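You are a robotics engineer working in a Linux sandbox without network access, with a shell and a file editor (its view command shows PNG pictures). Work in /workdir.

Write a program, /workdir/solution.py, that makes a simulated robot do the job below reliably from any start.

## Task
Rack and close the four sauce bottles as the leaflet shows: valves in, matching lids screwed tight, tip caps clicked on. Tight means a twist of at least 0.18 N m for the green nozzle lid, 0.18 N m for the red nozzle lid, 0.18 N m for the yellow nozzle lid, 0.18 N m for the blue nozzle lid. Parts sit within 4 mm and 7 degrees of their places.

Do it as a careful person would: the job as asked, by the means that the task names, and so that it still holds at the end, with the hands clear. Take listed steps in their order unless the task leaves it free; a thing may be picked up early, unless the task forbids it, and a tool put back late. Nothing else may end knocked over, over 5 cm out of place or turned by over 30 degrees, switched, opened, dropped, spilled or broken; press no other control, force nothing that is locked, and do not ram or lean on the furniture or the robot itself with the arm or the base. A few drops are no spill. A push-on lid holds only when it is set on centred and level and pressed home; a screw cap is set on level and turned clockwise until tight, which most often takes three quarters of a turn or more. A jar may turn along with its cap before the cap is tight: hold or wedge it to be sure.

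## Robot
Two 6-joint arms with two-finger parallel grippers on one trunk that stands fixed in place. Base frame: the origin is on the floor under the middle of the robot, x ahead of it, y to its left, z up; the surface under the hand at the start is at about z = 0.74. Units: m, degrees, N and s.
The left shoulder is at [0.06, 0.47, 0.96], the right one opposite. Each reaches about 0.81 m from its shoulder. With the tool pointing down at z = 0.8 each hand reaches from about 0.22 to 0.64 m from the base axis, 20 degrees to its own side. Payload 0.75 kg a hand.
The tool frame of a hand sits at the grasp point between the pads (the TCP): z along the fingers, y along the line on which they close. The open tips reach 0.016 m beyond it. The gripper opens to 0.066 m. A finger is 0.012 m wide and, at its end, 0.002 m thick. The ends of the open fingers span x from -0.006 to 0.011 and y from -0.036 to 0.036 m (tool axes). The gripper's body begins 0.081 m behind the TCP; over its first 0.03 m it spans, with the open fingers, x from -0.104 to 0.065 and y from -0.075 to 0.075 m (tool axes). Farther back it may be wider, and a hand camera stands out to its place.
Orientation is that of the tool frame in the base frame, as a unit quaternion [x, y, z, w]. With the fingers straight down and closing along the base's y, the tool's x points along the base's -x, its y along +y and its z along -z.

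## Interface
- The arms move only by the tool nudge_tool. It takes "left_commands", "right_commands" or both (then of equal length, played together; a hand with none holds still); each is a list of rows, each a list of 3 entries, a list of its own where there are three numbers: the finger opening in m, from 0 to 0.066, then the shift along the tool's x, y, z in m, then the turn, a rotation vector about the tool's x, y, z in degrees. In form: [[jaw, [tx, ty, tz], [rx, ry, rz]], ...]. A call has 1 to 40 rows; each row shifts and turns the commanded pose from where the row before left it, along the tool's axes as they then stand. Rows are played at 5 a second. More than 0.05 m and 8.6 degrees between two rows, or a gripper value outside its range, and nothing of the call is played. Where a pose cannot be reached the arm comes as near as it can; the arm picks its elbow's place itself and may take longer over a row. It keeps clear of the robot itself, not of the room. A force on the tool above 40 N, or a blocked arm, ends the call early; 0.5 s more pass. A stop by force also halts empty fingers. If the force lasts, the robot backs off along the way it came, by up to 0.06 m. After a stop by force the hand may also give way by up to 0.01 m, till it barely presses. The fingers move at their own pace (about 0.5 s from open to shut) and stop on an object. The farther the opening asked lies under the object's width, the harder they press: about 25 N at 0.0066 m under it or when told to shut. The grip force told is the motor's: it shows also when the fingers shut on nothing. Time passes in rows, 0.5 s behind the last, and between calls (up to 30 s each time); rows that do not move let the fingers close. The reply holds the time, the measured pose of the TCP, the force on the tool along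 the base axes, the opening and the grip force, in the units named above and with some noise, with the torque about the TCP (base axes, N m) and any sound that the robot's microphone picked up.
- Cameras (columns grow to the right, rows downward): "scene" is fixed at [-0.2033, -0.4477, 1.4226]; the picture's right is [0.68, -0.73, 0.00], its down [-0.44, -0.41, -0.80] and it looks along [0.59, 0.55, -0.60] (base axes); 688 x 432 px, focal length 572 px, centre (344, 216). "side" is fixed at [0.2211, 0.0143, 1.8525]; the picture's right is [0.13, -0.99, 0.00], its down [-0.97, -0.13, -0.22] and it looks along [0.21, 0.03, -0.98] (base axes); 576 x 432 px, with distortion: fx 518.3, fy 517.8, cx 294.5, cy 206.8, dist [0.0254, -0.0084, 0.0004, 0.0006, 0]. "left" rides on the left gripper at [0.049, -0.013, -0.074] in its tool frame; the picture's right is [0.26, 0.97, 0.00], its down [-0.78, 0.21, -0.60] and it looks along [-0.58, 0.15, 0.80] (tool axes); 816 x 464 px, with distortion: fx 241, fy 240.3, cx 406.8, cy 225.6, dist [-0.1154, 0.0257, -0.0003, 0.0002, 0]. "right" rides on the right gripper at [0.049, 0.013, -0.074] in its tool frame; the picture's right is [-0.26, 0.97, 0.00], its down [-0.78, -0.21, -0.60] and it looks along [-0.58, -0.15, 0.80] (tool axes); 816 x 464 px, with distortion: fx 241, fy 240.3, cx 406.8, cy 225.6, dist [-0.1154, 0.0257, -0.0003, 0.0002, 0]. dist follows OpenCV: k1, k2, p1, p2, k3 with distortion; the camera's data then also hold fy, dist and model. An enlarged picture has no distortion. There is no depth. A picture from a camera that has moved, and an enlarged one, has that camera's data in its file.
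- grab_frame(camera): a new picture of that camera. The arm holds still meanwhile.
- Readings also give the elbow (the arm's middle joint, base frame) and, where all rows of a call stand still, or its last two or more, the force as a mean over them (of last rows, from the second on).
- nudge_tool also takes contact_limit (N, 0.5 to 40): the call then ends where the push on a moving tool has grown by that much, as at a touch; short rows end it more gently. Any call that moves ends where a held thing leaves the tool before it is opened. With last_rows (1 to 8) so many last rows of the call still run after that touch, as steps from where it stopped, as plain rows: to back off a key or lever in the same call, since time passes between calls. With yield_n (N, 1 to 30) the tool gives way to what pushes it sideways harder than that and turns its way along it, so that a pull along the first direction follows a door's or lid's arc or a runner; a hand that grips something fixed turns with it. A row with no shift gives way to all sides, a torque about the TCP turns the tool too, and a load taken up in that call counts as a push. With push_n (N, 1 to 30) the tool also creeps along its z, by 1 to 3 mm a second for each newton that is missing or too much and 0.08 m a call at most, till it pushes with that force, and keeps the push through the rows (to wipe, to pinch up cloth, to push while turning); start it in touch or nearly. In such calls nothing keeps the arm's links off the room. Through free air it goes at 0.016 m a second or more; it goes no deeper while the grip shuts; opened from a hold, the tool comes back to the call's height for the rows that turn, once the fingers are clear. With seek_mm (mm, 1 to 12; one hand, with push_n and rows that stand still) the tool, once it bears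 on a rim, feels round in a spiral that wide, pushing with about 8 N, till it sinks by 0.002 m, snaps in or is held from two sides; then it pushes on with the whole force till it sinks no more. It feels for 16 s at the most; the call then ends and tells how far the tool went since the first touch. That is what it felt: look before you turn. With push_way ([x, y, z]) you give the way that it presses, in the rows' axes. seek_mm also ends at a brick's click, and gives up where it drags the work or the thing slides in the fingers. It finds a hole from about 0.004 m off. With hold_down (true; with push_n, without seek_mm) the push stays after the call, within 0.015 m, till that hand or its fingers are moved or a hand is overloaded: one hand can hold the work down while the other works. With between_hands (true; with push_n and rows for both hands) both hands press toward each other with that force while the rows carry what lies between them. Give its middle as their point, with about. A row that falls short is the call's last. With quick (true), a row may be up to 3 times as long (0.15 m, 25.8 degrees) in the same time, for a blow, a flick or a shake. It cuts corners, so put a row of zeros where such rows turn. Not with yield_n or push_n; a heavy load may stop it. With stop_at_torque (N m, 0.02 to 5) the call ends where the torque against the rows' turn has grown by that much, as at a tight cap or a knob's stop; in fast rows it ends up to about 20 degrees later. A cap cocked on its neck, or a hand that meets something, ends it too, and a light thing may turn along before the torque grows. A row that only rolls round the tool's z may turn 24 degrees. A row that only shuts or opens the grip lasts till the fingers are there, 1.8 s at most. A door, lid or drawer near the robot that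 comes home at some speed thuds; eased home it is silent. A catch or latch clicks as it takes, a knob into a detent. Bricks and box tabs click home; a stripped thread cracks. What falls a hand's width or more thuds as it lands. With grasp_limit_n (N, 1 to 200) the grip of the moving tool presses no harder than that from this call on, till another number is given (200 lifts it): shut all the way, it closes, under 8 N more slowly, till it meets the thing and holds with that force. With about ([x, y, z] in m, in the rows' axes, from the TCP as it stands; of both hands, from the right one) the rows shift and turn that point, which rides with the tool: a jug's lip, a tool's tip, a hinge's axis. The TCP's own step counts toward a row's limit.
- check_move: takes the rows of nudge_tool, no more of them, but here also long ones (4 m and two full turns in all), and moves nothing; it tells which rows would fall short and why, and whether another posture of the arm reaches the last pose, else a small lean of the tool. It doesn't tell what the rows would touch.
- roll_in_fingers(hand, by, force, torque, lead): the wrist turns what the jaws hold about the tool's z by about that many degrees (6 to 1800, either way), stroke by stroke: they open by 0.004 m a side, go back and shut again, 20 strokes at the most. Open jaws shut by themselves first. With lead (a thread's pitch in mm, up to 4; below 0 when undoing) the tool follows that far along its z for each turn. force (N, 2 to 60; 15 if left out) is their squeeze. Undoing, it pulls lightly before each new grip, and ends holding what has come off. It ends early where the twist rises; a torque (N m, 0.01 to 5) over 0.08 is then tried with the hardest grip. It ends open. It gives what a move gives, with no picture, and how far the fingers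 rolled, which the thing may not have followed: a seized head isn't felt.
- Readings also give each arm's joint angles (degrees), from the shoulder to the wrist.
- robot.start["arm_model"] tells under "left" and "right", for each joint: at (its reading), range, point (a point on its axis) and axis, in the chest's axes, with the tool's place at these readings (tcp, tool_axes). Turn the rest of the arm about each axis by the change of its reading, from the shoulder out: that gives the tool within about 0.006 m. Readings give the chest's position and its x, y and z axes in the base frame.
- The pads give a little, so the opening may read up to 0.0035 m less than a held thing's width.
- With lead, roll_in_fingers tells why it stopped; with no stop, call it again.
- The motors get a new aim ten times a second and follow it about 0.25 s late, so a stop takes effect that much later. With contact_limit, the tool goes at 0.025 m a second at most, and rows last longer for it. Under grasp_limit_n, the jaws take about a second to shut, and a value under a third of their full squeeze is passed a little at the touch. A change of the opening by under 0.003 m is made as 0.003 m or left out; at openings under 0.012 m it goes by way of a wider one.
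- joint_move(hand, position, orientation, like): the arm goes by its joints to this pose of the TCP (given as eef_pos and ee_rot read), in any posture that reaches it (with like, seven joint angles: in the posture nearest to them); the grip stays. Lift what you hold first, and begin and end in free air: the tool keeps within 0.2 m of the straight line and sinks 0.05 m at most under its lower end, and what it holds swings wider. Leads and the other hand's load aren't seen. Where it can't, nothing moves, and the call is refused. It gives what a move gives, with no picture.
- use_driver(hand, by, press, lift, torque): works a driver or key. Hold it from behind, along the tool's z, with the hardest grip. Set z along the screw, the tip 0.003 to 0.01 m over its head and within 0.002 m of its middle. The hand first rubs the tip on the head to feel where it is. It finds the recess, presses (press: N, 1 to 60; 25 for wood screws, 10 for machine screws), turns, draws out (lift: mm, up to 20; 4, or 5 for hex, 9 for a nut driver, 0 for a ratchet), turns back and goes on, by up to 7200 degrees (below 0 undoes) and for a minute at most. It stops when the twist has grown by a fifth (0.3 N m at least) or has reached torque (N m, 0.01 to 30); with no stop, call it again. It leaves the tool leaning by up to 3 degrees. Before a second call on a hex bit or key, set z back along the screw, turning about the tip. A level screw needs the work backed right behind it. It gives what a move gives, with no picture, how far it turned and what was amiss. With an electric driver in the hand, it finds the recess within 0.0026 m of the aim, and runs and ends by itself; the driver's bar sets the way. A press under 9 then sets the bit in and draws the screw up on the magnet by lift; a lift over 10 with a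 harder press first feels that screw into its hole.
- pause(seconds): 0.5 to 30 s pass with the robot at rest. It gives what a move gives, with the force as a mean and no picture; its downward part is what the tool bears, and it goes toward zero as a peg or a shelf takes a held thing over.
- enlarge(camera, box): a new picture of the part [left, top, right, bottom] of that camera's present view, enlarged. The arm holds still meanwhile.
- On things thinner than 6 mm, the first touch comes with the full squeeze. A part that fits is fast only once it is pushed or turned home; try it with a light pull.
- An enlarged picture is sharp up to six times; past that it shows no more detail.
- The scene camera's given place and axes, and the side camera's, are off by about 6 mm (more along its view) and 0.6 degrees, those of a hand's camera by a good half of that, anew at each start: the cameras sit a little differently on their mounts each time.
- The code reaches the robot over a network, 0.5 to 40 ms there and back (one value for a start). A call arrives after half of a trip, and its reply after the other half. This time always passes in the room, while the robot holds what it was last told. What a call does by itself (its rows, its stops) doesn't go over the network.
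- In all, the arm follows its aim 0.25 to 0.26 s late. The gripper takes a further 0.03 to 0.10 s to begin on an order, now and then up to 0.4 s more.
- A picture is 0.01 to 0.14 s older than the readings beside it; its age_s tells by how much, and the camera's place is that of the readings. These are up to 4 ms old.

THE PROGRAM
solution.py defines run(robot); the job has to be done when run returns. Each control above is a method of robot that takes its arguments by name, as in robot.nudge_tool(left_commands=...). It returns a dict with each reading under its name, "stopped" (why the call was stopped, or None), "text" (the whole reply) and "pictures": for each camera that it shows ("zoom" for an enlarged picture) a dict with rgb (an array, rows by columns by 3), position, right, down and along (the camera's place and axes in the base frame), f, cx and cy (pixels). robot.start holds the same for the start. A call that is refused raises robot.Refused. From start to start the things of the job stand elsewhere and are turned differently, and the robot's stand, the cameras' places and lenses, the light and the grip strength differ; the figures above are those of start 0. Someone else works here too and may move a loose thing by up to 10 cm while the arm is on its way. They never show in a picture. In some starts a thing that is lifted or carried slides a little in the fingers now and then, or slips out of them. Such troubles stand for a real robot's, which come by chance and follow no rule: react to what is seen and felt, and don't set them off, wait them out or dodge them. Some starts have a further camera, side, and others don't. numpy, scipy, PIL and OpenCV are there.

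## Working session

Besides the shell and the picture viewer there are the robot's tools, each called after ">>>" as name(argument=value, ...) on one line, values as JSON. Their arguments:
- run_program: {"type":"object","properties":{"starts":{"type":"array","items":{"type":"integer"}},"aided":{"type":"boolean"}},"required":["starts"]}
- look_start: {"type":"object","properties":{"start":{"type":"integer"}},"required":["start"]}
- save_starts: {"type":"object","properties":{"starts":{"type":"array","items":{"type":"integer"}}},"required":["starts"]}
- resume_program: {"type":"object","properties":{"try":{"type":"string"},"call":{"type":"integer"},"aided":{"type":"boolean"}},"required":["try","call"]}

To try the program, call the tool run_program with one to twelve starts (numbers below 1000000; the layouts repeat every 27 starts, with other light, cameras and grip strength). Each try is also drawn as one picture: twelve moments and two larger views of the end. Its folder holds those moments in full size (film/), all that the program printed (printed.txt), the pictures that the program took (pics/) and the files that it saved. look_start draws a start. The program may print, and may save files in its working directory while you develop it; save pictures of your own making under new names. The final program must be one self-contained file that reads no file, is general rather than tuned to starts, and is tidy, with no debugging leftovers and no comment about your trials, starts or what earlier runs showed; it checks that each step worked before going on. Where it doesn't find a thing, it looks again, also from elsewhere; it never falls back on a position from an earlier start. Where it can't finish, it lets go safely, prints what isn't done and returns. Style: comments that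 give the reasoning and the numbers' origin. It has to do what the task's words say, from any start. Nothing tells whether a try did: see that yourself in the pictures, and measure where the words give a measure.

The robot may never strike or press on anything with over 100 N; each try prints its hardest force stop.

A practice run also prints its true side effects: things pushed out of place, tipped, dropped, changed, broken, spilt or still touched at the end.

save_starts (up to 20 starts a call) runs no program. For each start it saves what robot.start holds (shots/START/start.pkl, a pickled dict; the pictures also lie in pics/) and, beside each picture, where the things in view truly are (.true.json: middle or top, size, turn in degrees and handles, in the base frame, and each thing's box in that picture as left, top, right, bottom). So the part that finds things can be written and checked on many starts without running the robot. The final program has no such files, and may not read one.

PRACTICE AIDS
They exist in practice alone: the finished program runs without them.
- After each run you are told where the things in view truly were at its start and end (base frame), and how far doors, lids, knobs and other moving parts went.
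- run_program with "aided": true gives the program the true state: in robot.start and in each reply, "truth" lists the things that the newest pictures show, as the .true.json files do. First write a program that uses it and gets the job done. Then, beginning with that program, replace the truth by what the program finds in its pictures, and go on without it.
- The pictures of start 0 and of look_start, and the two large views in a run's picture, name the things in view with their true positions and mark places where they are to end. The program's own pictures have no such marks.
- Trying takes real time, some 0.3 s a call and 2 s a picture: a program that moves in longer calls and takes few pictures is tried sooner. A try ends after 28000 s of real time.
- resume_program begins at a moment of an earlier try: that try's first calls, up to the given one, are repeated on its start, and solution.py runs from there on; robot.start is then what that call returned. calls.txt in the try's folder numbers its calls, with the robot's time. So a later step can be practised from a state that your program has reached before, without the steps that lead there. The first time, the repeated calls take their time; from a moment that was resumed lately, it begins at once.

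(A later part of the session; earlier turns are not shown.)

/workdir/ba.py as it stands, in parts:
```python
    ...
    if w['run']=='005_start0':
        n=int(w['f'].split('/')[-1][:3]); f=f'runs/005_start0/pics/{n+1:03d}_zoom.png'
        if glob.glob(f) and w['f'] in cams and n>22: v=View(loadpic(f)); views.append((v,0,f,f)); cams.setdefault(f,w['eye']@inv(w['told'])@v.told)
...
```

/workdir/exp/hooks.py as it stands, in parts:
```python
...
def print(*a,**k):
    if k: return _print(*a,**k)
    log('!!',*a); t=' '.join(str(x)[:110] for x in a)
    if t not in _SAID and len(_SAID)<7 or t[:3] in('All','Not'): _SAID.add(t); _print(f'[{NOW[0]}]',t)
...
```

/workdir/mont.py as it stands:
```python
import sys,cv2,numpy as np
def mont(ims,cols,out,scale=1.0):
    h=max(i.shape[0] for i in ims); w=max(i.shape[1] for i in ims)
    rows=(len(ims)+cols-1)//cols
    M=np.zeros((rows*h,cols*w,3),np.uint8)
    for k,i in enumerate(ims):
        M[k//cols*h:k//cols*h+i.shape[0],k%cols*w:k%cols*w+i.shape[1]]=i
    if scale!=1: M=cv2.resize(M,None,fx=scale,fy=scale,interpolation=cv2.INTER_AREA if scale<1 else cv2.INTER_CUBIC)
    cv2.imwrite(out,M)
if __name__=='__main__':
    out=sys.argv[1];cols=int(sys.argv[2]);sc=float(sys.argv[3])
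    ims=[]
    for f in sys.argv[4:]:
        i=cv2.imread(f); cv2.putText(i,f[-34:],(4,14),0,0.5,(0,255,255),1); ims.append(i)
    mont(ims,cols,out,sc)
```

```bash
cd /workdir && sed -n 400,700p src/i_job.py; for s in 1029 1038; do grep -n "roll_in" runs/048_start$s/calls.txt | tr '\n' ';'; echo; done
```

```text
        self.things = [thing for thing in self.things if thing not in (self.rack, self.plate)] + [self.plate]

    # The round parts.

    def centre_stack(self, place):
        """A bottle has some play in the rack, and all that is on it goes along."""
        for thing in self.stack(place):
            thing.frame = level(*place[:2], thing.place[2])

    def find_seat(self, arm, carrier, seat, entry):
        """Where this arm sees the seat: straight under the mouth, since that is what the part must meet."""
        mouth, (x, y) = seat + UP * entry, (0.025, 0.025) if carrier.round else (0.06, 0.1)
        near = carry(carrier.frame, mouth + list(itertools.product((-x, x), (-y, y), (-0.05, 0))))
        hidden = True
        for reach in (4 * MM, 8 * MM):
            fit = self.look(arm, carrier, reach, spread_of(carrier, reach, 3 * MM, 0.6), near)
            hidden &= fit.hidden
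            # A far end of the plate alone, with few edge points, would tell too little about the hole.
            if fit.share > SEEN and (carrier.round or fit.count > 160):
                if carrier.round:
                    self.centre_stack(carry(fit.frame, mouth))
                return carry(fit.frame, mouth) - UP * entry
        if carrier.round and not hidden:
            raise Trouble(f"the {carrier.name} is not seen where it was")
        # What is out of sight is taken to stand where it was last seen.
        return carry(carrier.frame, seat)

    def insert(self, arm, carrier, seat, yaw):
        """Offer the held part to its seat until it goes in, and lower it there; gives the seat's place."""
        part = arm.held
        how = HANDLING[part.kind]
        self.travel(arm, holding(arm, level(*carry(carrier.frame, seat) + UP * how.clear, yaw)))
        for offer in OFFERS:
            self.look_held(arm)
            place = self.find_seat(arm, carrier, seat, how.entry)
            mouth = level(*place + offer + UP * how.entry, yaw)
            ready = holding(arm, raised(mouth, 3.5 * MM))
            arm.move(ready, step=0.01)
            arm.settle(ready, arm.in_hand[:3, 3], 0.6 * MM)
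            # An aim 6.5 mm past a rim presses on it with no more than about 7 N.
            play({arm: arm.aims(spaced([arm.tool, holding(arm, raised(mouth, -6.5 * MM))], 0.005))})
            if foot(arm)[2] < mouth[2, 3] - 3.2 * MM:
                self.lower(arm, level(*foot(arm)[:2], place[2] + (part.kind == "cap") * 2 * MM, yaw))
                self.look_held(arm)
                if np.linalg.norm(foot(arm) - place) < 5 * MM and lean(arm.tool @ arm.in_hand) < 7:
                    return place
            arm.move(raised(arm.tool, place[2] + how.clear - foot(arm)[2]), step=0.015)
        raise Trouble(f"the {part.name} does not go onto the {carrier.name}")

    def set_on(self, part, move, carrier, seat):
        arm, goal = move.arm, self.fetch(part, move)
        arm.heard = ""
        place = self.insert(arm, carrier, seat, yaw_of(goal))
        self.unload(arm)
        part.on = carrier
        part.fast = part.kind == "cap" and self.click(arm)
        self.withdraw(arm)
        self.locate(arm, part, 4 * MM)
        off = part.place - place
        if not part.fast and (np.hypot(*off[:2]) > 4 * MM or abs(off[2]) > 4 * MM):
            part.on = None
            raise Trouble(f"the {part.name} is seen {off.round(4)} m off its seat")

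    def bring(self, kind, colour, patient):
        """Bring a part to its seat, by way of the table where no single grip will do. While it
        is patient, it leaves a part that is hemmed in until others have gone."""
        carrier, seat = self.carrier(kind, colour)
        place = carry(carrier.frame, seat)
        for _ in range(4):
            plans = [(part, *self.plan(part, place)) for part in self.loose()
                     if part.kind == kind and part.colour in (colour, "orange") and not part.angle]
            if not plans:
                raise Trouble(f"no {kind} for the {colour} slot is seen standing")
            part, room, move, direct = max(plans, key=lambda plan: min(plan[1], ENOUGH) + ENOUGH / 2 * plan[3]
                                           - 0.002 * np.linalg.norm(plan[0].place - place))
            if room < ENOUGH - 2 * MM and patient:
                return
            if room < LEAST:
                self.make_room(lambda but: self.plan(part, place, but)[0], [part.place, place])
                room, move, direct = self.plan(part, place)
                if room <= 0:
                    raise Trouble(f"no hand has room for the {part.name}")
            if direct:
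                return self.set_on(part, move, carrier, seat)
            self.relocate(part, move)

    def click(self, arm):
        """Press the cap in the fingers home, each time harder; tells whether it was heard to snap."""
        goal, push = raised(arm.tool, -1 * MM), 0
        for harder in (17, 24, 31):
            if "snap" not in arm.heard:
                play({arm: ramp(arm, goal, push, harder)}, still=2)
                push = harder
        play({arm: ramp(arm, arm.tool, push, 0)})
        return "snap" in arm.heard

    def press_cap(self, cap):
        takes = self.takes(cap)
        move = best_move(takes, takes)
        self.grasp(cap, move)
        move.arm.heard = ""
        cap.fast = self.click(move.arm)
        self.withdraw(move.arm)
        self.locate(move.arm, cap, 4 * MM)

    def swing(self, arm, lid, tilt, heading, lift=0.0, press=0.0, **options):
        """Turn the hand about a lid to that heading, by 5 degrees a row."""
        way = (heading - np.degrees(yaw_of(arm.tool)) + 180) % 360 - 180
        headings = np.linspace(heading - way, heading, int(abs(way) / 5) + 2)[1:]
        return play({arm: arm.aims([cone_grip(lid, h, tilt, lift) for h in headings], -press * UP)}, still=0, **options)

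    def stroke(self, arm, lid, tilt, span, press, **options):
        """Take the lid by its cone with the fingertips on its top, press, turn, and
        let go; tells whether the lid's resistance ended the turn."""
        self.swing(arm, lid, tilt, span[0], 5 * MM)
        self.follow(arm, lid)
        grip = cone_grip(lid, span[0], tilt)
        play({arm: arm.aims([raised(grip, 2 * MM), grip], -2 * UP)})
        arm.grip(0.0, still=2)
        if abs(arm.width - width_of(lid)) > 5 * MM:
            raise Trouble(f"the fingers shut to {arm.width} m on the {lid.name}'s cone")
        # The push comes in a call of its own, so that the twist is counted from there on.
        play({arm: ramp(arm, grip, 2, press)}, still=0)
        resisted = self.swing(arm, lid, tilt, span[1], press=press, **options)
        if not resisted:
            play({arm: ramp(arm, arm.tool, press, 1)}, still=0)
        arm.jaw = jaw_for(width_of(lid))
        play({arm: arm.aims([arm.tool])})
        return resisted

    def screw(self, lid):
        """Run a lid down its thread in long light strokes, and turn it in short hard ones until it resists."""
        arm, tilt, long, short = self.strokes(lid)
        tight = TABLE + BASE.height + TIGHT_AT
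        self.park(self.other(arm))
        arm.jaw = jaw_for(width_of(lid))
        self.travel(arm, cone_grip(lid, short.mean(), tilt, 0.04))
        self.follow(arm, lid)
        arm.move(cone_grip(lid, short.mean(), tilt, 5 * MM), step=0.015)
        # From where it is set on, a lid takes about 560 degrees.
        for _ in range(int(np.ceil(min(560, (lid.place[2] - tight) / PITCH * 360) / np.ptp(long)))):
            self.stroke(arm, lid, tilt, long, LIGHT_PRESS)
        # The told torque holds the joints' friction; the stop on torque does not, so that is the check.
        if not any(self.stroke(arm, lid, tilt, short, HARD_PRESS, stop_at_torque=TWIST) for _ in range(10)):
            raise Trouble(f"the {lid.name} does not get tight")
        # For a margin, whole strokes follow in which the bottle turns along. They press as much
        # harder as keeps the force read 5 N short of the 40 N at which the robot stops.
        press, friction = HARD_PRESS, 4.0
        for _ in range(5):
            arm.strain = 0.0
            self.stroke(arm, lid, tilt, short, press)
            friction = max(friction, arm.strain - press)
            press = np.clip(35 - friction, HARD_PRESS, press + 2)
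        self.rise(arm, 0.02)
        self.follow(arm, lid)
        if lid.place[2] > tight + 3 * MM:
            raise Trouble(f"the {lid.name} sticks {lid.place[2] - tight:.4f} m above its seat")
        lid.fast = True

    def follow(self, arm, lid):
        self.locate(arm, lid, 4 * MM)
        self.centre_stack(lid.place)

    # The whole.

    def assemble(self, kind, colour, patient):
        """Do one step of the leaflet, after setting right whatever has got lost or has toppled."""
        self.seek(kind)
        for part in self.loose():
            if part.angle:
                try:
                    self.stand_up(part)
                except NoWay:
                    # One that cannot be got at now need not hold up the others.
                    if (part.kind, part.colour) == (kind, colour) or any(arm.held for arm in self.arms):
                        raise
        if kind == "plate":
            return self.plate.on or self.mount_plate()
        if self.seated(kind, colour) is None:
            self.bring(kind, colour, patient)
        part = self.seated(kind, colour)
        if part is not None and not self.is_done(kind, colour):
            self.screw(part) if kind == "lid" else self.press_cap(part)

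    def work(self):
        """Go through the steps in their order, with three rounds over the slots for each."""
        self.survey()
        steps = itertools.pairwise((None, *KINDS))
        for (below, kind), patient, colour in itertools.product(steps, (True, False, False), ORDER):
            for _ in range(3):
                if self.is_done(kind, colour) or below and not self.is_done(below, colour):
                    break
                try:
                    self.assemble(kind, colour, patient)
                    for arm in self.arms:
                        arm.dislike[:] = 0
                    break
                except Trouble as trouble:
                    print(trouble)
                    self.recover()
        for arm in self.arms:
            self.park(arm)


def run(robot):
    job = Job(robot)
    try:
        job.work()
    except Trouble as trouble:
        print(trouble)
        job.recover()
    missing = ["plate"] * (job.plate.on is None) + [
        f"{colour} {kind}" for kind in KINDS[1:] for colour in COLOURS if not job.is_done(kind, colour)]
    print("Not done: " + ", ".join(missing) if missing else "All four bottles are racked and closed.")
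```

```bash
cd /workdir && ls runs/048_start1038/pics | sed -n 1,6p; cat runs/048_start1038/pics/150_*.json; python - <<'EOF'
import json,glob,numpy as np,re
for s,xy in ((1038,(0.563,0.047)),):
    out=[]
    for f in sorted(glob.glob(f'runs/048_start{s}/pics/*.json')):
        d=json.load(open(f))
        p=np.array(d['position']);a=np.array(d['along'])
        t=(0.897-p[2])/a[2]; q=p+a*t
        if np.hypot(q[0]-xy[0],q[1]-xy[1])<0.04: out.append(re.findall(r'(\d+_\w+)\.json',f)[0])
    print(out)
EOF
```

```text
000_left.json
000_left.png
000_right.json
000_right.png
000_scene.json
000_scene.png
['011_left', '032_right', '035_right', '146_zoom', '149_zoom', '267_zoom', '701_zoom']cat: 'runs/048_start1038/pics/150_*.json': No such file or directory
```

```bash
cd /workdir && ls runs/048_start1038/pics/*.png | xargs -n1 basename | tr '\n' ' ' | sed 's/_zoom.png//g'; echo; cat runs/048_start1038/pics/701_zoom.json; awk '$1>=590 && $1<=760 {printf "%s:%s:%s ", $1,$2,substr($4,1,3)}' runs/048_start1038/calls.txt
```

```text
000_left.png 000_right.png 000_scene.png 000_side.png 006_left.png 008_left.png 011_left.png 013_left.png 016_left.png 018_left.png 021_left.png 023_left.png 026_left.png 030_right.png 032_right.png 035_right.png 038_right.png 040_right.png 043_right.png 046_right.png 048_right.png 053_left.png 055 059 061_left.png 062 067 070_left.png 072_right.png 073 074 082 083 084 085 094 095 099_left.png 1000 1005 1007_left.png 1009 1012 1014 1015 1019 101 1024 1026_left.png 1028 1036 1039 1040 1049 1054 1056_left.png 1058 1066 1068 1069 1078 1079 1085 108 1090 111 112 120 123 125_left.png 128 131 134 135 139 140 146 149 151_left.png 154 157 160 161 170 174 176_left.png 178 187 189_left.png 190 195 198_right.png 200 204 206 207 208 218 221 225_left.png 227 232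 234 235 242 245 247_left.png 249 257 259 260 267 270 273_right.png 275 278 281_right.png 282 286 289_left.png 291 295 298 299 305 308 311_right.png 313 318 320 321 326 329 332_right.png 334 340 342_right.png 343 347 351_left.png 353 357 359 360 367 370 373 376 387 398 408 419 429 437 445 454 462 471 479 482_right.png 484 492 496 497 506 509 512 515 524 532 541 549 558 566 575 583 591 599 608 616 624 627 636 644 652 660 669 677 685 693 701 710 713_right.png 715 718 720_right.png 721 725 728_left.png 730 734 736 737 747 750 752 755 763 771 780 788 796 804 812 821 829 837 845 848_right.png 850 854 856 857 867 870 872 875 884 893 902 910 919 928 936 944 952 960 968 977 980_left.png 982 990 992 993 
{"position": [0.4805, 0.0652, 0.9519], "right": [0.1359, 0.9832, -0.1216], "down": [0.4214, 0.0538, 0.9053], "along": [0.8967, -0.1743, -0.407], "f": 464.5, "cx": 421.9, "cy": 380.7, "age_s": 0.028}590:1044.8:nud 591:1046.0:nud 592:1047.3:nud 593:1053.3:nud 594:1054.9:nud 595:1055.8:nud 596:1059.2:nud 597:1059.2:enl 598:1060.8:nud 599:1061.9:nud 600:1064.3:nud 601:1066.9:nud 602:1069.2:nud 603:1070.2:nud 604:1072.6:nud 605:1072.6:enl 606:1074.4:nud 607:1075.5:nud 608:1077.9:nud 609:1079.5:nud 610:1080.2:joi 611:1081.2:nud 612:1082.5:nud 613:1082.6:enl 614:1084.2:nud 615:1085.3:nud 616:1087.7:nud 617:1090.0:nud 618:1092.4:nud 619:1093.4:nud 620:1095.5:nud 621:1095.6:enl 622:1097.0:nud 623:1098.2:nud 624:1100.6:nud 625:1102.7:nud 626:1105.3:nud 627:1106.2:nud 628:1108.6:nud 629:1108.7:enl 630:1110.2:nud 631:1111.3:nud 632:1113.7:nud 633:1116.1:nud 634:1118.4:nud 635:1119.4:nud 636:1121.5:nud 637:1121.6:enl 638:1123.1:nud 639:1124.2:nud 640:1126.6:nud 641:1129.0:nud 642:1131.3:nud 643:1132.3:nud 644:1134.5:nud 645:1134.5:enl 646:1136.0:nud 647:1137.2:nud 648:1139.5:nud 649:1141.7:nud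 650:1144.1:nud 651:1145.0:nud 652:1146.4:nud 653:1146.5:enl 654:1151.7:nud 655:1154.8:nud 656:1154.9:gra 657:1157.0:nud 658:1157.0:enl 659:1158.6:nud 660:1160.0:nud 661:1160.0:enl 662:1165.4:nud 663:1165.5:gra 664:1165.5:enl 665:1167.5:nud 666:1168.6:nud 667:1170.0:nud 668:1170.0:enl 669:1175.6:nud 670:1179.2:nud 671:1179.2:gra 672:1181.4:nud 673:1181.5:enl 674:1183.0:nud 675:1184.2:nud 676:1185.6:nud 677:1185.6:enl 678:1192.8:nud 679:1192.8:enl 680:1193.3:enl 681:1195.2:nud 682:1196.3:nud 683:1197.5:nud 684:1198.7:nud 685:1199.8:nud 686:1201.0:nud 687:1202.5:nud 688:1203.7:nud 689:1203.7:enl 690:1205.3:nud 691:1206.7:nud 692:1206.7:enl 693:1208.8:nud 694:1208.9:enl 695:1210.8:nud 696:1214.0:nud 697:1214.0:enl 698:1215.6:nud 699:1216.8:nud 700:1218.1:nud 701:1223.7:nud 702:1225.1:nud 703:1226.0:nud 704:1231.4:nud 705:1231.5:enl 706:1233.0:nud 707:1234.2:nud 708:1235.5:nud 709:1241.2:nud 710:1242.5:nud 711:1243.5:nud 712:1248.9:nud 713:1249.0:enl 714:1250.6:nud 715:1251.7:nud 716:1253.1:nud 717:1258.5:nud 718:1259.9:nud 719:1260.8:nud 720:1266.5:nud 721:1266.5:enl 722:1268.1:nud 723:1269.2:nud 724:1270.6:nud 725:1276.2:nud 726:1277.6:nud 727:1278.5:nud 728:1283.9:nud 729:1284.0:enl 730:1285.5:nud 731:1286.7:nud 732:1288.0:nud 733:1293.6:nud 734:1295.0:nud 735:1296.0:nud 736:1300.0:nud 737:1300.1:enl 738:1301.6:nud 739:1302.8:nud 740:1305.2:nud 741:1306.8:nud 742:1307.5:joi 743:1308.5:nud 744:1309.4:nud 745:1309.5:enl 746:1311.0:nud 747:1312.2:nud 748:1314.6:nud 749:1316.7:nud 750:1319.1:nud 751:1320.0:nud 752:1322.2:nud 753:1322.3:enl 754:1323.8:nud 755:1325.0:nud 756:1327.4:nud 757:1329.5:nud 758:1332.1:nud 759:1333.0:nud 760:1335.2:nud 
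```

```bash
cd /workdir && python - <<'EOF'
import cv2,json
from mont import mont
ns=[532,541,549,558,566,575,583,591,599,608,616,624,627,636,644,710]
ims=[]
for n in ns:
    im=cv2.imread(f'runs/048_start1038/pics/{n:03d}_zoom.png'); im=cv2.resize(im,(480,270)); cv2.putText(im,str(n),(5,25),0,0.9,(0,255,255),2); ims.append(im)
    d=json.load(open(f'runs/048_start1038/pics/{n:03d}_zoom.json')); print(n,d['position'],d['along'])
mont(ims,4,'/tmp/a.png',1.0)
EOF
awk '$1>=470 && $1<=590 {printf "%s:%s:%s ", $1,$2,substr($4,1,3)}' runs/048_start1038/calls.txt
```

```text
532 [0.4783, 0.0347, 0.9494] [0.9331, 0.1477, -0.3277]
541 [0.4797, 0.035, 0.9484] [0.9328, 0.1472, -0.329]
549 [0.4796, 0.0348, 0.9471] [0.9345, 0.1427, -0.3261]
558 [0.4806, 0.0338, 0.9471] [0.9327, 0.1486, -0.3285]
566 [0.4804, 0.0348, 0.9464] [0.9329, 0.1428, -0.3306]
575 [0.4808, 0.0627, 0.9448] [0.9282, -0.1826, -0.3243]
583 [0.4795, 0.0678, 0.9449] [0.9287, -0.1857, -0.321]
591 [0.4764, 0.0675, 0.9455] [0.927, -0.1827, -0.3277]
599 [0.4766, 0.0667, 0.9451] [0.9273, -0.1848, -0.3254]
608 [0.4758, 0.0664, 0.9457] [0.9278, -0.1837, -0.3247]
616 [0.4848, 0.0626, 1.0032] [0.9552, -0.227, -0.1902]
624 [0.4931, 0.0934, 0.9884] [0.7829, -0.4708, -0.4067]
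627 [0.4807, 0.0453, 0.9527] [0.9131, 0.0666, -0.4024]
636 [0.4806, 0.0458, 0.9527] [0.9135, 0.0679, -0.4012]
644 [0.4782, 0.0437, 0.9529] [0.9122, 0.0678, -0.4039]
710 [0.509, 0.1112, 0.9672] [0.6009, -0.6936, -0.3974]
470:785.9:nud 471:787.2:nud 472:788.2:nud 473:796.1:nud 474:796.1:enl 475:797.9:nud 476:799.1:nud 477:800.4:nud 478:807.6:nud 479:809.0:nud 480:809.9:nud 481:817.7:nud 482:817.8:enl 483:819.5:nud 484:820.6:nud 485:822.0:nud 486:829.6:nud 487:830.9:nud 488:831.9:nud 489:839.7:nud 490:839.7:enl 491:841.5:nud 492:842.6:nud 493:844.1:nud 494:851.9:nud 495:853.2:nud 496:854.2:nud 497:862.0:nud 498:862.0:enl 499:864.0:nud 500:865.1:nud 501:866.5:nud 502:873.7:nud 503:875.0:nud 504:876.0:nud 505:883.8:nud 506:883.8:enl 507:885.7:nud 508:886.9:nud 509:888.2:nud 510:895.6:nud 511:897.0:nud 512:897.9:nud 513:905.9:nud 514:905.9:enl 515:907.7:nud 516:908.8:nud 517:910.2:nud 518:917.4:nud 519:918.7:nud 520:919.7:nud 521:924.8:nud 522:924.8:enl 523:926.3:nud 524:927.5:nud 525:929.8:nud 526:931.2:nud 527:931.9:joi 528:932.9:nud 529:933.9:nud 530:933.9:enl 531:935.3:nud 532:936.5:nud 533:938.9:nud 534:941.2:nud 535:943.6:nud 536:944.5:nud 537:946.7:nud 538:946.8:enl 539:948.2:nud 540:949.4:nud 541:951.7:nud 542:953.9:nud 543:956.4:nud 544:957.4:nud 545:959.6:nud 546:959.6:enl 547:961.1:nud 548:962.3:nud 549:964.9:nud 550:967.0:nud 551:969.6:nud 552:970.5:nud 553:972.7:nud 554:972.8:enl 555:974.3:nud 556:975.5:nud 557:978.0:nud 558:980.7:nud 559:983.3:nud 560:984.4:nud 561:987.0:nud 562:987.0:enl 563:988.4:nud 564:989.5:nud 565:990.3:joi 566:991.5:nud 567:992.8:nud 568:996.8:nud 569:1001.8:nud 570:1001.8:enl 571:1003.7:nud 572:1007.5:nud 573:1007.5:enl 574:1009.4:nud 575:1010.5:nud 576:1011.9:nud 577:1017.5:nud 578:1018.8:nud 579:1019.8:nud 580:1025.4:nud 581:1025.4:enl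 582:1027.2:nud 583:1028.3:nud 584:1029.7:nud 585:1035.1:nud 586:1036.4:nud 587:1037.4:nud 588:1043.0:nud 589:1043.0:enl 590:1044.8:nud 
```

View /tmp/a.png

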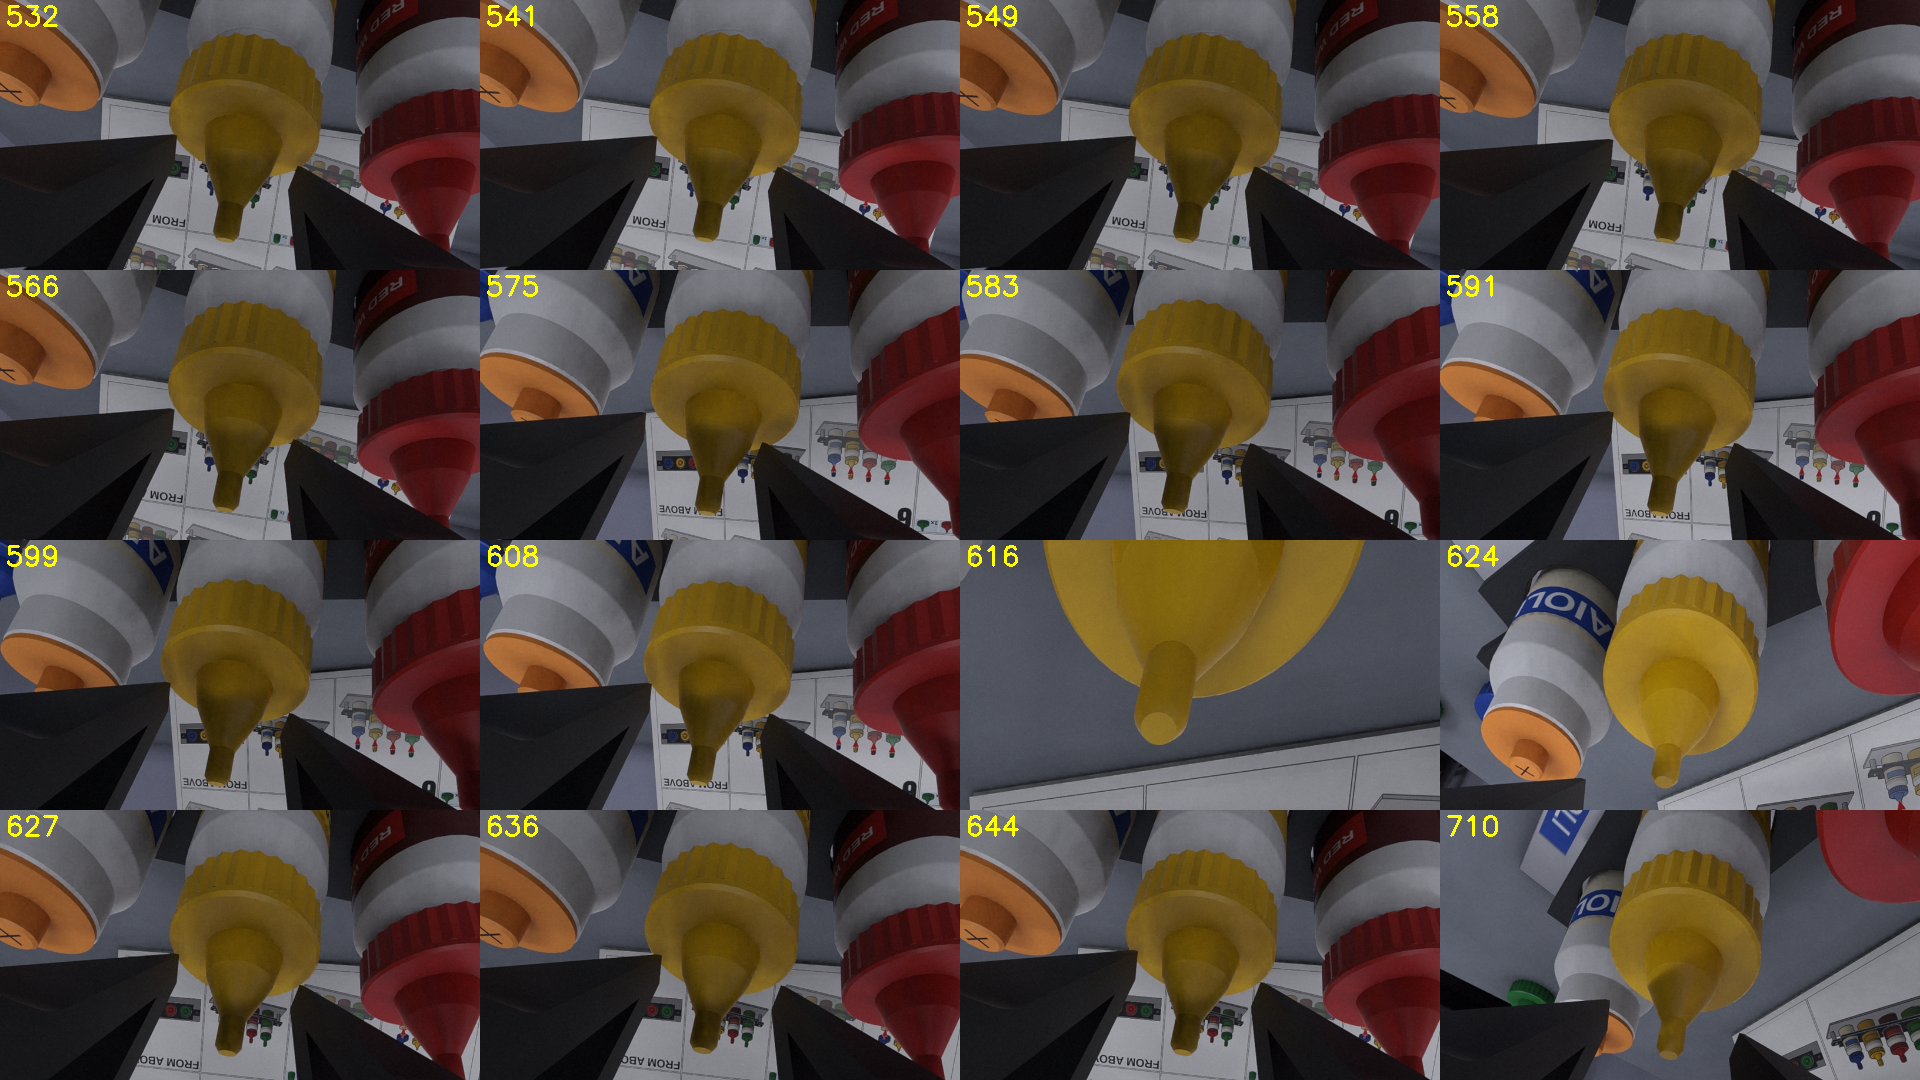

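>>> run_program(starts=[2026,2029,2033,2039,2042,2045])

```text
start 2026: the program ran to its end; ended at 1427 s after 864 calls; force stops 0; side effects: none; picture: runs/049_start2026/film.png
truly, at the start (base frame, m): black bottle plate middle [0.338, 0.052, 0.745], turned -90.0 degrees; mint sauce bottle middle [0.488, 0.364, 0.807], turned -161.0 degrees; drip valve middle [0.371, 0.283, 0.751], turned -92.0 degrees; red wine jus bottle middle [0.236, 0.098, 0.807], turned -56.0 degrees; drip valve middle [0.379, 0.36, 0.751], turned -144.0 degrees; mustard bottle middle [0.619, 0.333, 0.807], turned -135.0 degrees; drip valve middle [0.491, -0.298, 0.751], turned -51.0 degrees; aioli bottle middle [0.236, 0.431, 0.807], turned -91.0 degrees; drip valve middle [0.254, -0.326, 0.751], turned -179.0 degrees; green nozzle lid middle [0.685, -0.261, 0.767], turned -124.0 degrees; green tip cap middle [0.224, -0.157, 0.75], turned -104.0 degrees; red nozzle lid middle [0.421, -0.198, 0.767], turned -116.0 degrees; red tip cap middle [0.268, -0.087, 0.75], turned -58.0 degrees; yellow nozzle lid middle [0.384, -0.281, 0.767], turned -67.0 degrees; yellow tip cap middle [0.275, -0.214, 0.75], turned -12.0 degrees; blue nozzle lid middle [0.514, -0.216, 0.767], turned 0.0 degrees
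truly, at the end (base frame, m): black bottle plate middle [0.464, 0.035, 0.797], turned -90.0 degrees; mint sauce bottle middle [0.464, 0.141, 0.817], turned -69.0 degrees; drip valve middle [0.463, 0.07, 0.886], turned 90.0 degrees; red wine jus bottle middle [0.463, 0.071, 0.817], turned 35.0 degrees; drip valve middle [0.465, 0.141, 0.886], turned 99.0 degrees; mustard bottle middle [0.463, -0.001, 0.817], turned 2.0 degrees; drip valve middle [0.463, -0.001, 0.886], turned -145.0 degrees; aioli bottle middle [0.464, -0.074, 0.817], turned 109.0 degrees; drip valve middle [0.464, -0.074, 0.886], turned -90.0 degrees; green nozzle lid middle [0.464, 0.141, 0.897], turned 139.0 degrees; green tip cap middle [0.464, 0.141, 0.924], turned 29.0 degrees; red nozzle lid middle [0.463, 0.071, 0.897], turned -102.0 degrees; red tip cap middle [0.463, 0.071, 0.924], turned -28.0 degrees; yellow nozzle lid middle [0.463, -0.001, 0.897], turned 157.0 degrees; yellow tip cap middle [0.463, -0.001, 0.924], turned -123.0 degrees; blue nozzle lid middle [0.464, -0.074, 0.897], turned 82.0 degrees
All four bottles are racked and closed.

start 2029: the program ran to its end; ended at 1674 s after 959 calls; force stops 0; side effects: none; picture: runs/049_start2029/film.png
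truly, at the start (base frame, m): black bottle plate middle [0.438, 0.035, 0.745], turned -90.0 degrees; mint sauce bottle middle [0.412, 0.379, 0.807], turned 107.0 degrees; drip valve middle [0.339, 0.077, 0.751], turned -138.0 degrees; red wine jus bottle middle [0.345, 0.193, 0.807], turned -7.0 degrees; drip valve middle [0.581, 0.383, 0.751], turned 136.0 degrees; mustard bottle middle [0.422, 0.278, 0.807], turned 90.0 degrees; drip valve middle [0.35, -0.18, 0.751], turned -65.0 degrees; aioli bottle middle [0.498, 0.365, 0.807], turned -116.0 degrees; drip valve middle [0.356, -0.052, 0.751], turned -173.0 degrees; green nozzle lid middle [0.489, -0.233, 0.767], turned -162.0 degrees; green tip cap middle [0.452, -0.292, 0.75], turned 172.0 degrees; red nozzle lid middle [0.577, -0.282, 0.767], turned 171.0 degrees; red tip cap middle [0.299, -0.098, 0.75], turned -123.0 degrees; yellow nozzle lid middle [0.7, -0.273, 0.767], turned 155.0 degrees; yellow tip cap middle [0.4, -0.304, 0.75], turned -104.0 degrees; blue nozzle lid middle [0.575, -0.196, 0.767], turned -99.0 degrees
truly, at the end (base frame, m): black bottle plate middle [0.562, 0.034, 0.797], turned -90.0 degrees; mint sauce bottle middle [0.562, 0.143, 0.817], turned -173.0 degrees; drip valve middle [0.561, 0.071, 0.886], turned 133.0 degrees; red wine jus bottle middle [0.561, 0.071, 0.817], turned 141.0 degrees; drip valve middle [0.562, 0.143, 0.886], turned -146.0 degrees; mustard bottle middle [0.563, -0.001, 0.817], turned -116.0 degrees; drip valve middle [0.563, -0.073, 0.886], turned 57.0 degrees; aioli bottle middle [0.563, -0.073, 0.817], turned -39.0 degrees; drip valve middle [0.564, 0.0, 0.886], turned -14.0 degrees; green nozzle lid middle [0.562, 0.143, 0.897], turned -174.0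 degrees; green tip cap middle [0.562, 0.143, 0.924], turned 142.0 degrees; red nozzle lid middle [0.561, 0.071, 0.897], turned 111.0 degrees; red tip cap middle [0.561, 0.071, 0.924], turned -44.0 degrees; yellow nozzle lid middle [0.563, -0.001, 0.897], turned 72.0 degrees; yellow tip cap middle [0.563, -0.001, 0.924], turned -23.0 degrees; blue nozzle lid middle [0.563, -0.073, 0.897], turned 99.0 degrees
All four bottles are racked and closed.

start 2033: the program ran to its end; ended at 1442 s after 926 calls; force stops 0; side effects: none; picture: runs/049_start2033/film.png
truly, at the start (base frame, m): black bottle plate middle [0.338, -0.015, 0.745], turned -90.0 degrees; mint sauce bottle middle [0.477, 0.283, 0.807], turned 3.0 degrees; drip valve middle [0.361, 0.322, 0.751], turned -99.0 degrees; red wine jus bottle middle [0.355, 0.231, 0.807], turned -72.0 degrees; drip valve middle [0.236, 0.102, 0.751], turned 68.0 degrees; mustard bottle middle [0.567, 0.285, 0.807], turned -95.0 degrees; drip valve middle [0.716, -0.267, 0.751], turned 160.0 degrees; aioli bottle middle [0.257, 0.299, 0.807], turned 100.0 degrees; drip valve middle [0.582, -0.281, 0.751], turned 176.0 degrees; green nozzle lid middle [0.252, -0.158, 0.767], turned -63.0 degrees; green tip cap middle [0.21, -0.068, 0.75], turned 98.0 degrees; red nozzle lid middle [0.502, -0.262, 0.767], turned 85.0 degrees; red tip cap middle [0.275, 0.214, 0.75], turned -34.0 degrees; yellow nozzle lid middle [0.395, -0.269, 0.767], turned 73.0 degrees; yellow tip cap middle [0.55, 0.076, 0.75], turned 94.0 degrees; blue nozzle lid middle [0.553, -0.132, 0.767], turned 176.0 degrees
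truly, at the end (base frame, m): black bottle plate middle [0.463, -0.016, 0.797], turned -90.0 degrees; mint sauce bottle middle [0.463, 0.093, 0.817], turned 147.0 degrees; drip valve middle [0.463, 0.093, 0.886], turned 168.0 degrees; red wine jus bottle middle [0.463, 0.021, 0.817], turned 151.0 degrees; drip valve middle [0.463, 0.02, 0.886], turned 154.0 degrees; mustard bottle middle [0.463, -0.053, 0.817], turned -3.0 degrees; drip valve middle [0.464, -0.124, 0.886], turned 15.0 degrees; aioli bottle middle [0.463, -0.123, 0.817], turned -137.0 degrees; drip valve middle [0.463, -0.053, 0.886], turned -17.0 degrees; green nozzle lid middle [0.463, 0.093, 0.897], turned -76.0 degrees; green tip cap middle [0.463, 0.093, 0.924], turned 178.0 degrees; red nozzle lid middle [0.463, 0.021, 0.897], turned 18.0 degrees; red tip cap middle [0.463, 0.021, 0.924], turned 86.0 degrees; yellow nozzle lid middle [0.463, -0.053, 0.897], turned 28.0 degrees; yellow tip cap middle [0.463, -0.053, 0.924], turned -136.0 degrees; blue nozzle lid middle [0.463, -0.123, 0.897], turned -140.0 degrees
the blue lid is not seen where it was
All four bottles are racked and closed.

start 2039: the program ran to its end; ended at 1707 s after 970 calls; force stops 0; side effects: none; picture: runs/049_start2039/film.png
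truly, at the start (base frame, m): black bottle plate middle [0.439, -0.031, 0.745], turned -88.0 degrees; mint sauce bottle middle [0.345, 0.176, 0.807], turned 155.0 degrees; drip valve middle [0.516, 0.349, 0.751], turned 127.0 degrees; red wine jus bottle middle [0.454, 0.271, 0.807], turned 11.0 degrees; drip valve middle [0.369, 0.382, 0.751], turned -158.0 degrees; mustard bottle middle [0.583, 0.265, 0.807], turned -71.0 degrees; drip valve middle [0.53, -0.278, 0.751], turned -98.0 degrees; aioli bottle middle [0.327, 0.306, 0.807], turned -165.0 degrees; drip valve middle [0.341, -0.273, 0.751], turned -99.0 degrees; green nozzle lid middle [0.44, -0.302, 0.767], turned 132.0 degrees; green tip cap middle [0.364, -0.348, 0.75], turned 83.0 degrees; red nozzle lid middle [0.598, -0.313, 0.767], turned -85.0 degrees; red tip cap middle [0.464, 0.213, 0.75], turned 83.0 degrees; yellow nozzle lid middle [0.723, -0.33, 0.767], turned 105.0 degrees; yellow tip cap middle [0.349, 0.024, 0.75], turned 177.0 degrees; blue nozzle lid middle [0.352, -0.146, 0.767], turned -4.0 degrees
truly, at the end (base frame, m): black bottle plate middle [0.563, -0.014, 0.797], turned -90.0 degrees; mint sauce bottle middle [0.562, 0.093, 0.817], turned -145.0 degrees; drip valve middle [0.562, 0.093, 0.886], turned 123.0 degrees; red wine jus bottle middle [0.562, 0.021, 0.817], turned -129.0 degrees; drip valve middle [0.562, -0.121, 0.886], turned -2.0 degrees; mustard bottle middle [0.563, -0.051, 0.817], turned 89.0 degrees; drip valve middle [0.563, 0.021, 0.886], turned 9.0 degrees; aioli bottle middle [0.563, -0.121, 0.817], turned -6.0 degrees; green nozzle lid middle [0.562, 0.094, 0.897], turned 143.0 degrees; green tip cap middle [0.562, 0.094, 0.924], turned -87.0 degrees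; red nozzle lid middle [0.562, 0.021, 0.897], turned -163.0 degrees; red tip cap middle [0.562, 0.021, 0.924], turned -2.0 degrees; yellow nozzle lid middle [0.563, -0.051, 0.897], turned 97.0 degrees; yellow tip cap middle [0.563, -0.051, 0.924], turned -163.0 degrees; blue nozzle lid middle [0.563, -0.121, 0.897], turned 55.0 degrees; blue tip cap middle [0.563, -0.121, 0.924], turned -7.0 degrees
All four bottles are racked and closed.

start 2042: the program ran to its end; ended at 1880 s after 1098 calls; force stops 0; side effects: none; picture: runs/049_start2042/film.png
truly, at the start (base frame, m): black bottle plate middle [0.428, -0.044, 0.745], turned -93.0 degrees; mint sauce bottle middle [0.335, 0.284, 0.807], turned 162.0 degrees; drip valve middle [0.442, 0.327, 0.751], turned 121.0 degrees; red wine jus bottle middle [0.742, 0.269, 0.807], turned 153.0 degrees; drip valve middle [0.518, 0.33, 0.751], turned -120.0 degrees; mustard bottle middle [0.631, 0.269, 0.807], turned 131.0 degrees; drip valve middle [0.312, -0.035, 0.751], turned 7.0 degrees; aioli bottle middle [0.431, 0.228, 0.807], turned 70.0 degrees; drip valve middle [0.472, -0.325, 0.751], turned 168.0 degrees; green nozzle lid middle [0.325, -0.244, 0.767], turned 172.0 degrees; green tip cap middle [0.641, -0.153, 0.75], turned 148.0 degrees; red nozzle lid middle [0.709, -0.366, 0.767], turned -139.0 degrees; red tip cap middle [0.334, 0.113, 0.75], turned -174.0 degrees; yellow nozzle lid middle [0.576, -0.365, 0.767], turned -29.0 degrees; yellow tip cap middle [0.341, -0.129, 0.75], turned -31.0 degrees; blue nozzle lid middle [0.659, -0.259, 0.767], turned -106.0 degrees
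truly, at the end (base frame, m): black bottle plate middle [0.562, -0.016, 0.797], turned -90.0 degrees; mint sauce bottle middle [0.562, 0.093, 0.817], turned -101.0 degrees; drip valve middle [0.562, -0.124, 0.886], turned -51.0 degrees; red wine jus bottle middle [0.561, 0.021, 0.817], turned -89.0 degrees; drip valve middle [0.561, 0.094, 0.886], turned -43.0 degrees; mustard bottle middle [0.562, -0.052, 0.817], turned 177.0 degrees; drip valve middle [0.562, 0.021, 0.886], turned -108.0 degrees; aioli bottle middle [0.562, -0.124, 0.817], turned -109.0 degrees; drip valve middle [0.563, -0.053, 0.886], turned -108.0 degrees; green nozzle lid middle [0.562, 0.093, 0.897], turned -30.0 degrees; green tip cap middle [0.562, 0.093, 0.924], turned 158.0 degrees; red nozzle lid middle [0.561, 0.021, 0.897], turned -100.0 degrees; red tip cap middle [0.561, 0.021, 0.924], turned -94.0 degrees; yellow nozzle lid middle [0.562, -0.052, 0.897], turned -79.0 degrees; yellow tip cap middle [0.562, -0.052, 0.924], turned 38.0 degrees; blue nozzle lid middle [0.562, -0.124, 0.897], turned -66.0 degrees
a move was stopped: stopped in row 4 (left hand): the held thing left the tool; the commanded pose is now the measured one
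the plate is not seen where it was
a move was stopped: stopped in row 8 (left hand): the held thing left the tool; the commanded pose is now the measured one
All four bottles are racked and closed.

start 2045: the program ran to its end; ended at 2006 s after 1175 calls; force stops 0; side effects: none; picture: runs/049_start2045/film.png
truly, at the start (base frame, m): black bottle plate middle [0.472, -0.071, 0.745], turned -88.0 degrees; mint sauce bottle middle [0.689, 0.276, 0.807], turned -84.0 degrees; drip valve middle [0.407, 0.286, 0.751], turned 126.0 degrees; red wine jus bottle middle [0.482, 0.208, 0.807], turned 1.0 degrees; drip valve middle [0.6, 0.322, 0.751], turned -25.0 degrees; mustard bottle middle [0.589, 0.234, 0.807], turned 37.0 degrees; drip valve middle [0.384, -0.344, 0.751], turned -22.0 degrees; aioli bottle middle [0.432, 0.368, 0.807], turned 36.0 degrees; drip valve middle [0.461, -0.339, 0.751], turned -11.0 degrees; green nozzle lid middle [0.63, -0.25, 0.767], turned 153.0 degrees; green tip cap middle [0.681, -0.141, 0.75], turned -71.0 degrees; red nozzle lid middle [0.64, -0.354, 0.767], turned 155.0 degrees; red tip cap middle [0.478, 0.137, 0.75], turned 45.0 degrees; yellow nozzle lid middle [0.777, -0.294, 0.767], turned 123.0 degrees; yellow tip cap middle [0.425, 0.17, 0.75], turned -136.0 degrees; blue nozzle lid middle [0.533, -0.316, 0.767], turned -72.0 degrees
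truly, at the end (base frame, m): black bottle plate middle [0.612, -0.015, 0.797], turned -90.0 degrees; mint sauce bottle middle [0.613, 0.092, 0.817], turned 135.0 degrees; drip valve middle [0.612, 0.091, 0.886], turned -124.0 degrees; red wine jus bottle middle [0.611, 0.021, 0.817], turned 96.0 degrees; drip valve middle [0.611, 0.021, 0.886], turned 67.0 degrees; mustard bottle middle [0.612, -0.053, 0.817], turned -137.0 degrees; aioli bottle middle [0.612, -0.123, 0.817], turned -96.0 degrees; drip valve middle [0.611, -0.052, 0.886], turned -68.0 degrees; green nozzle lid middle [0.613, 0.092, 0.897], turned -149.0 degrees; green tip cap middle [0.613, 0.092, 0.924], turned 178.0 degrees; red nozzle lid middle [0.611, 0.021, 0.897], turned 81.0 degrees; red tip cap middle [0.611, 0.021, 0.924], turned 96.0 degrees; yellow nozzle lid middle [0.612, -0.053, 0.897], turned 90.0 degrees; yellow tip cap middle [0.612, -0.053, 0.924], turned 124.0 degrees; blue nozzle lid middle [0.612, -0.123, 0.897], turned -151.0 degrees; blue tip cap middle [0.612, -0.123, 0.924], turned -145.0 degrees
All four bottles are racked and closed.
```

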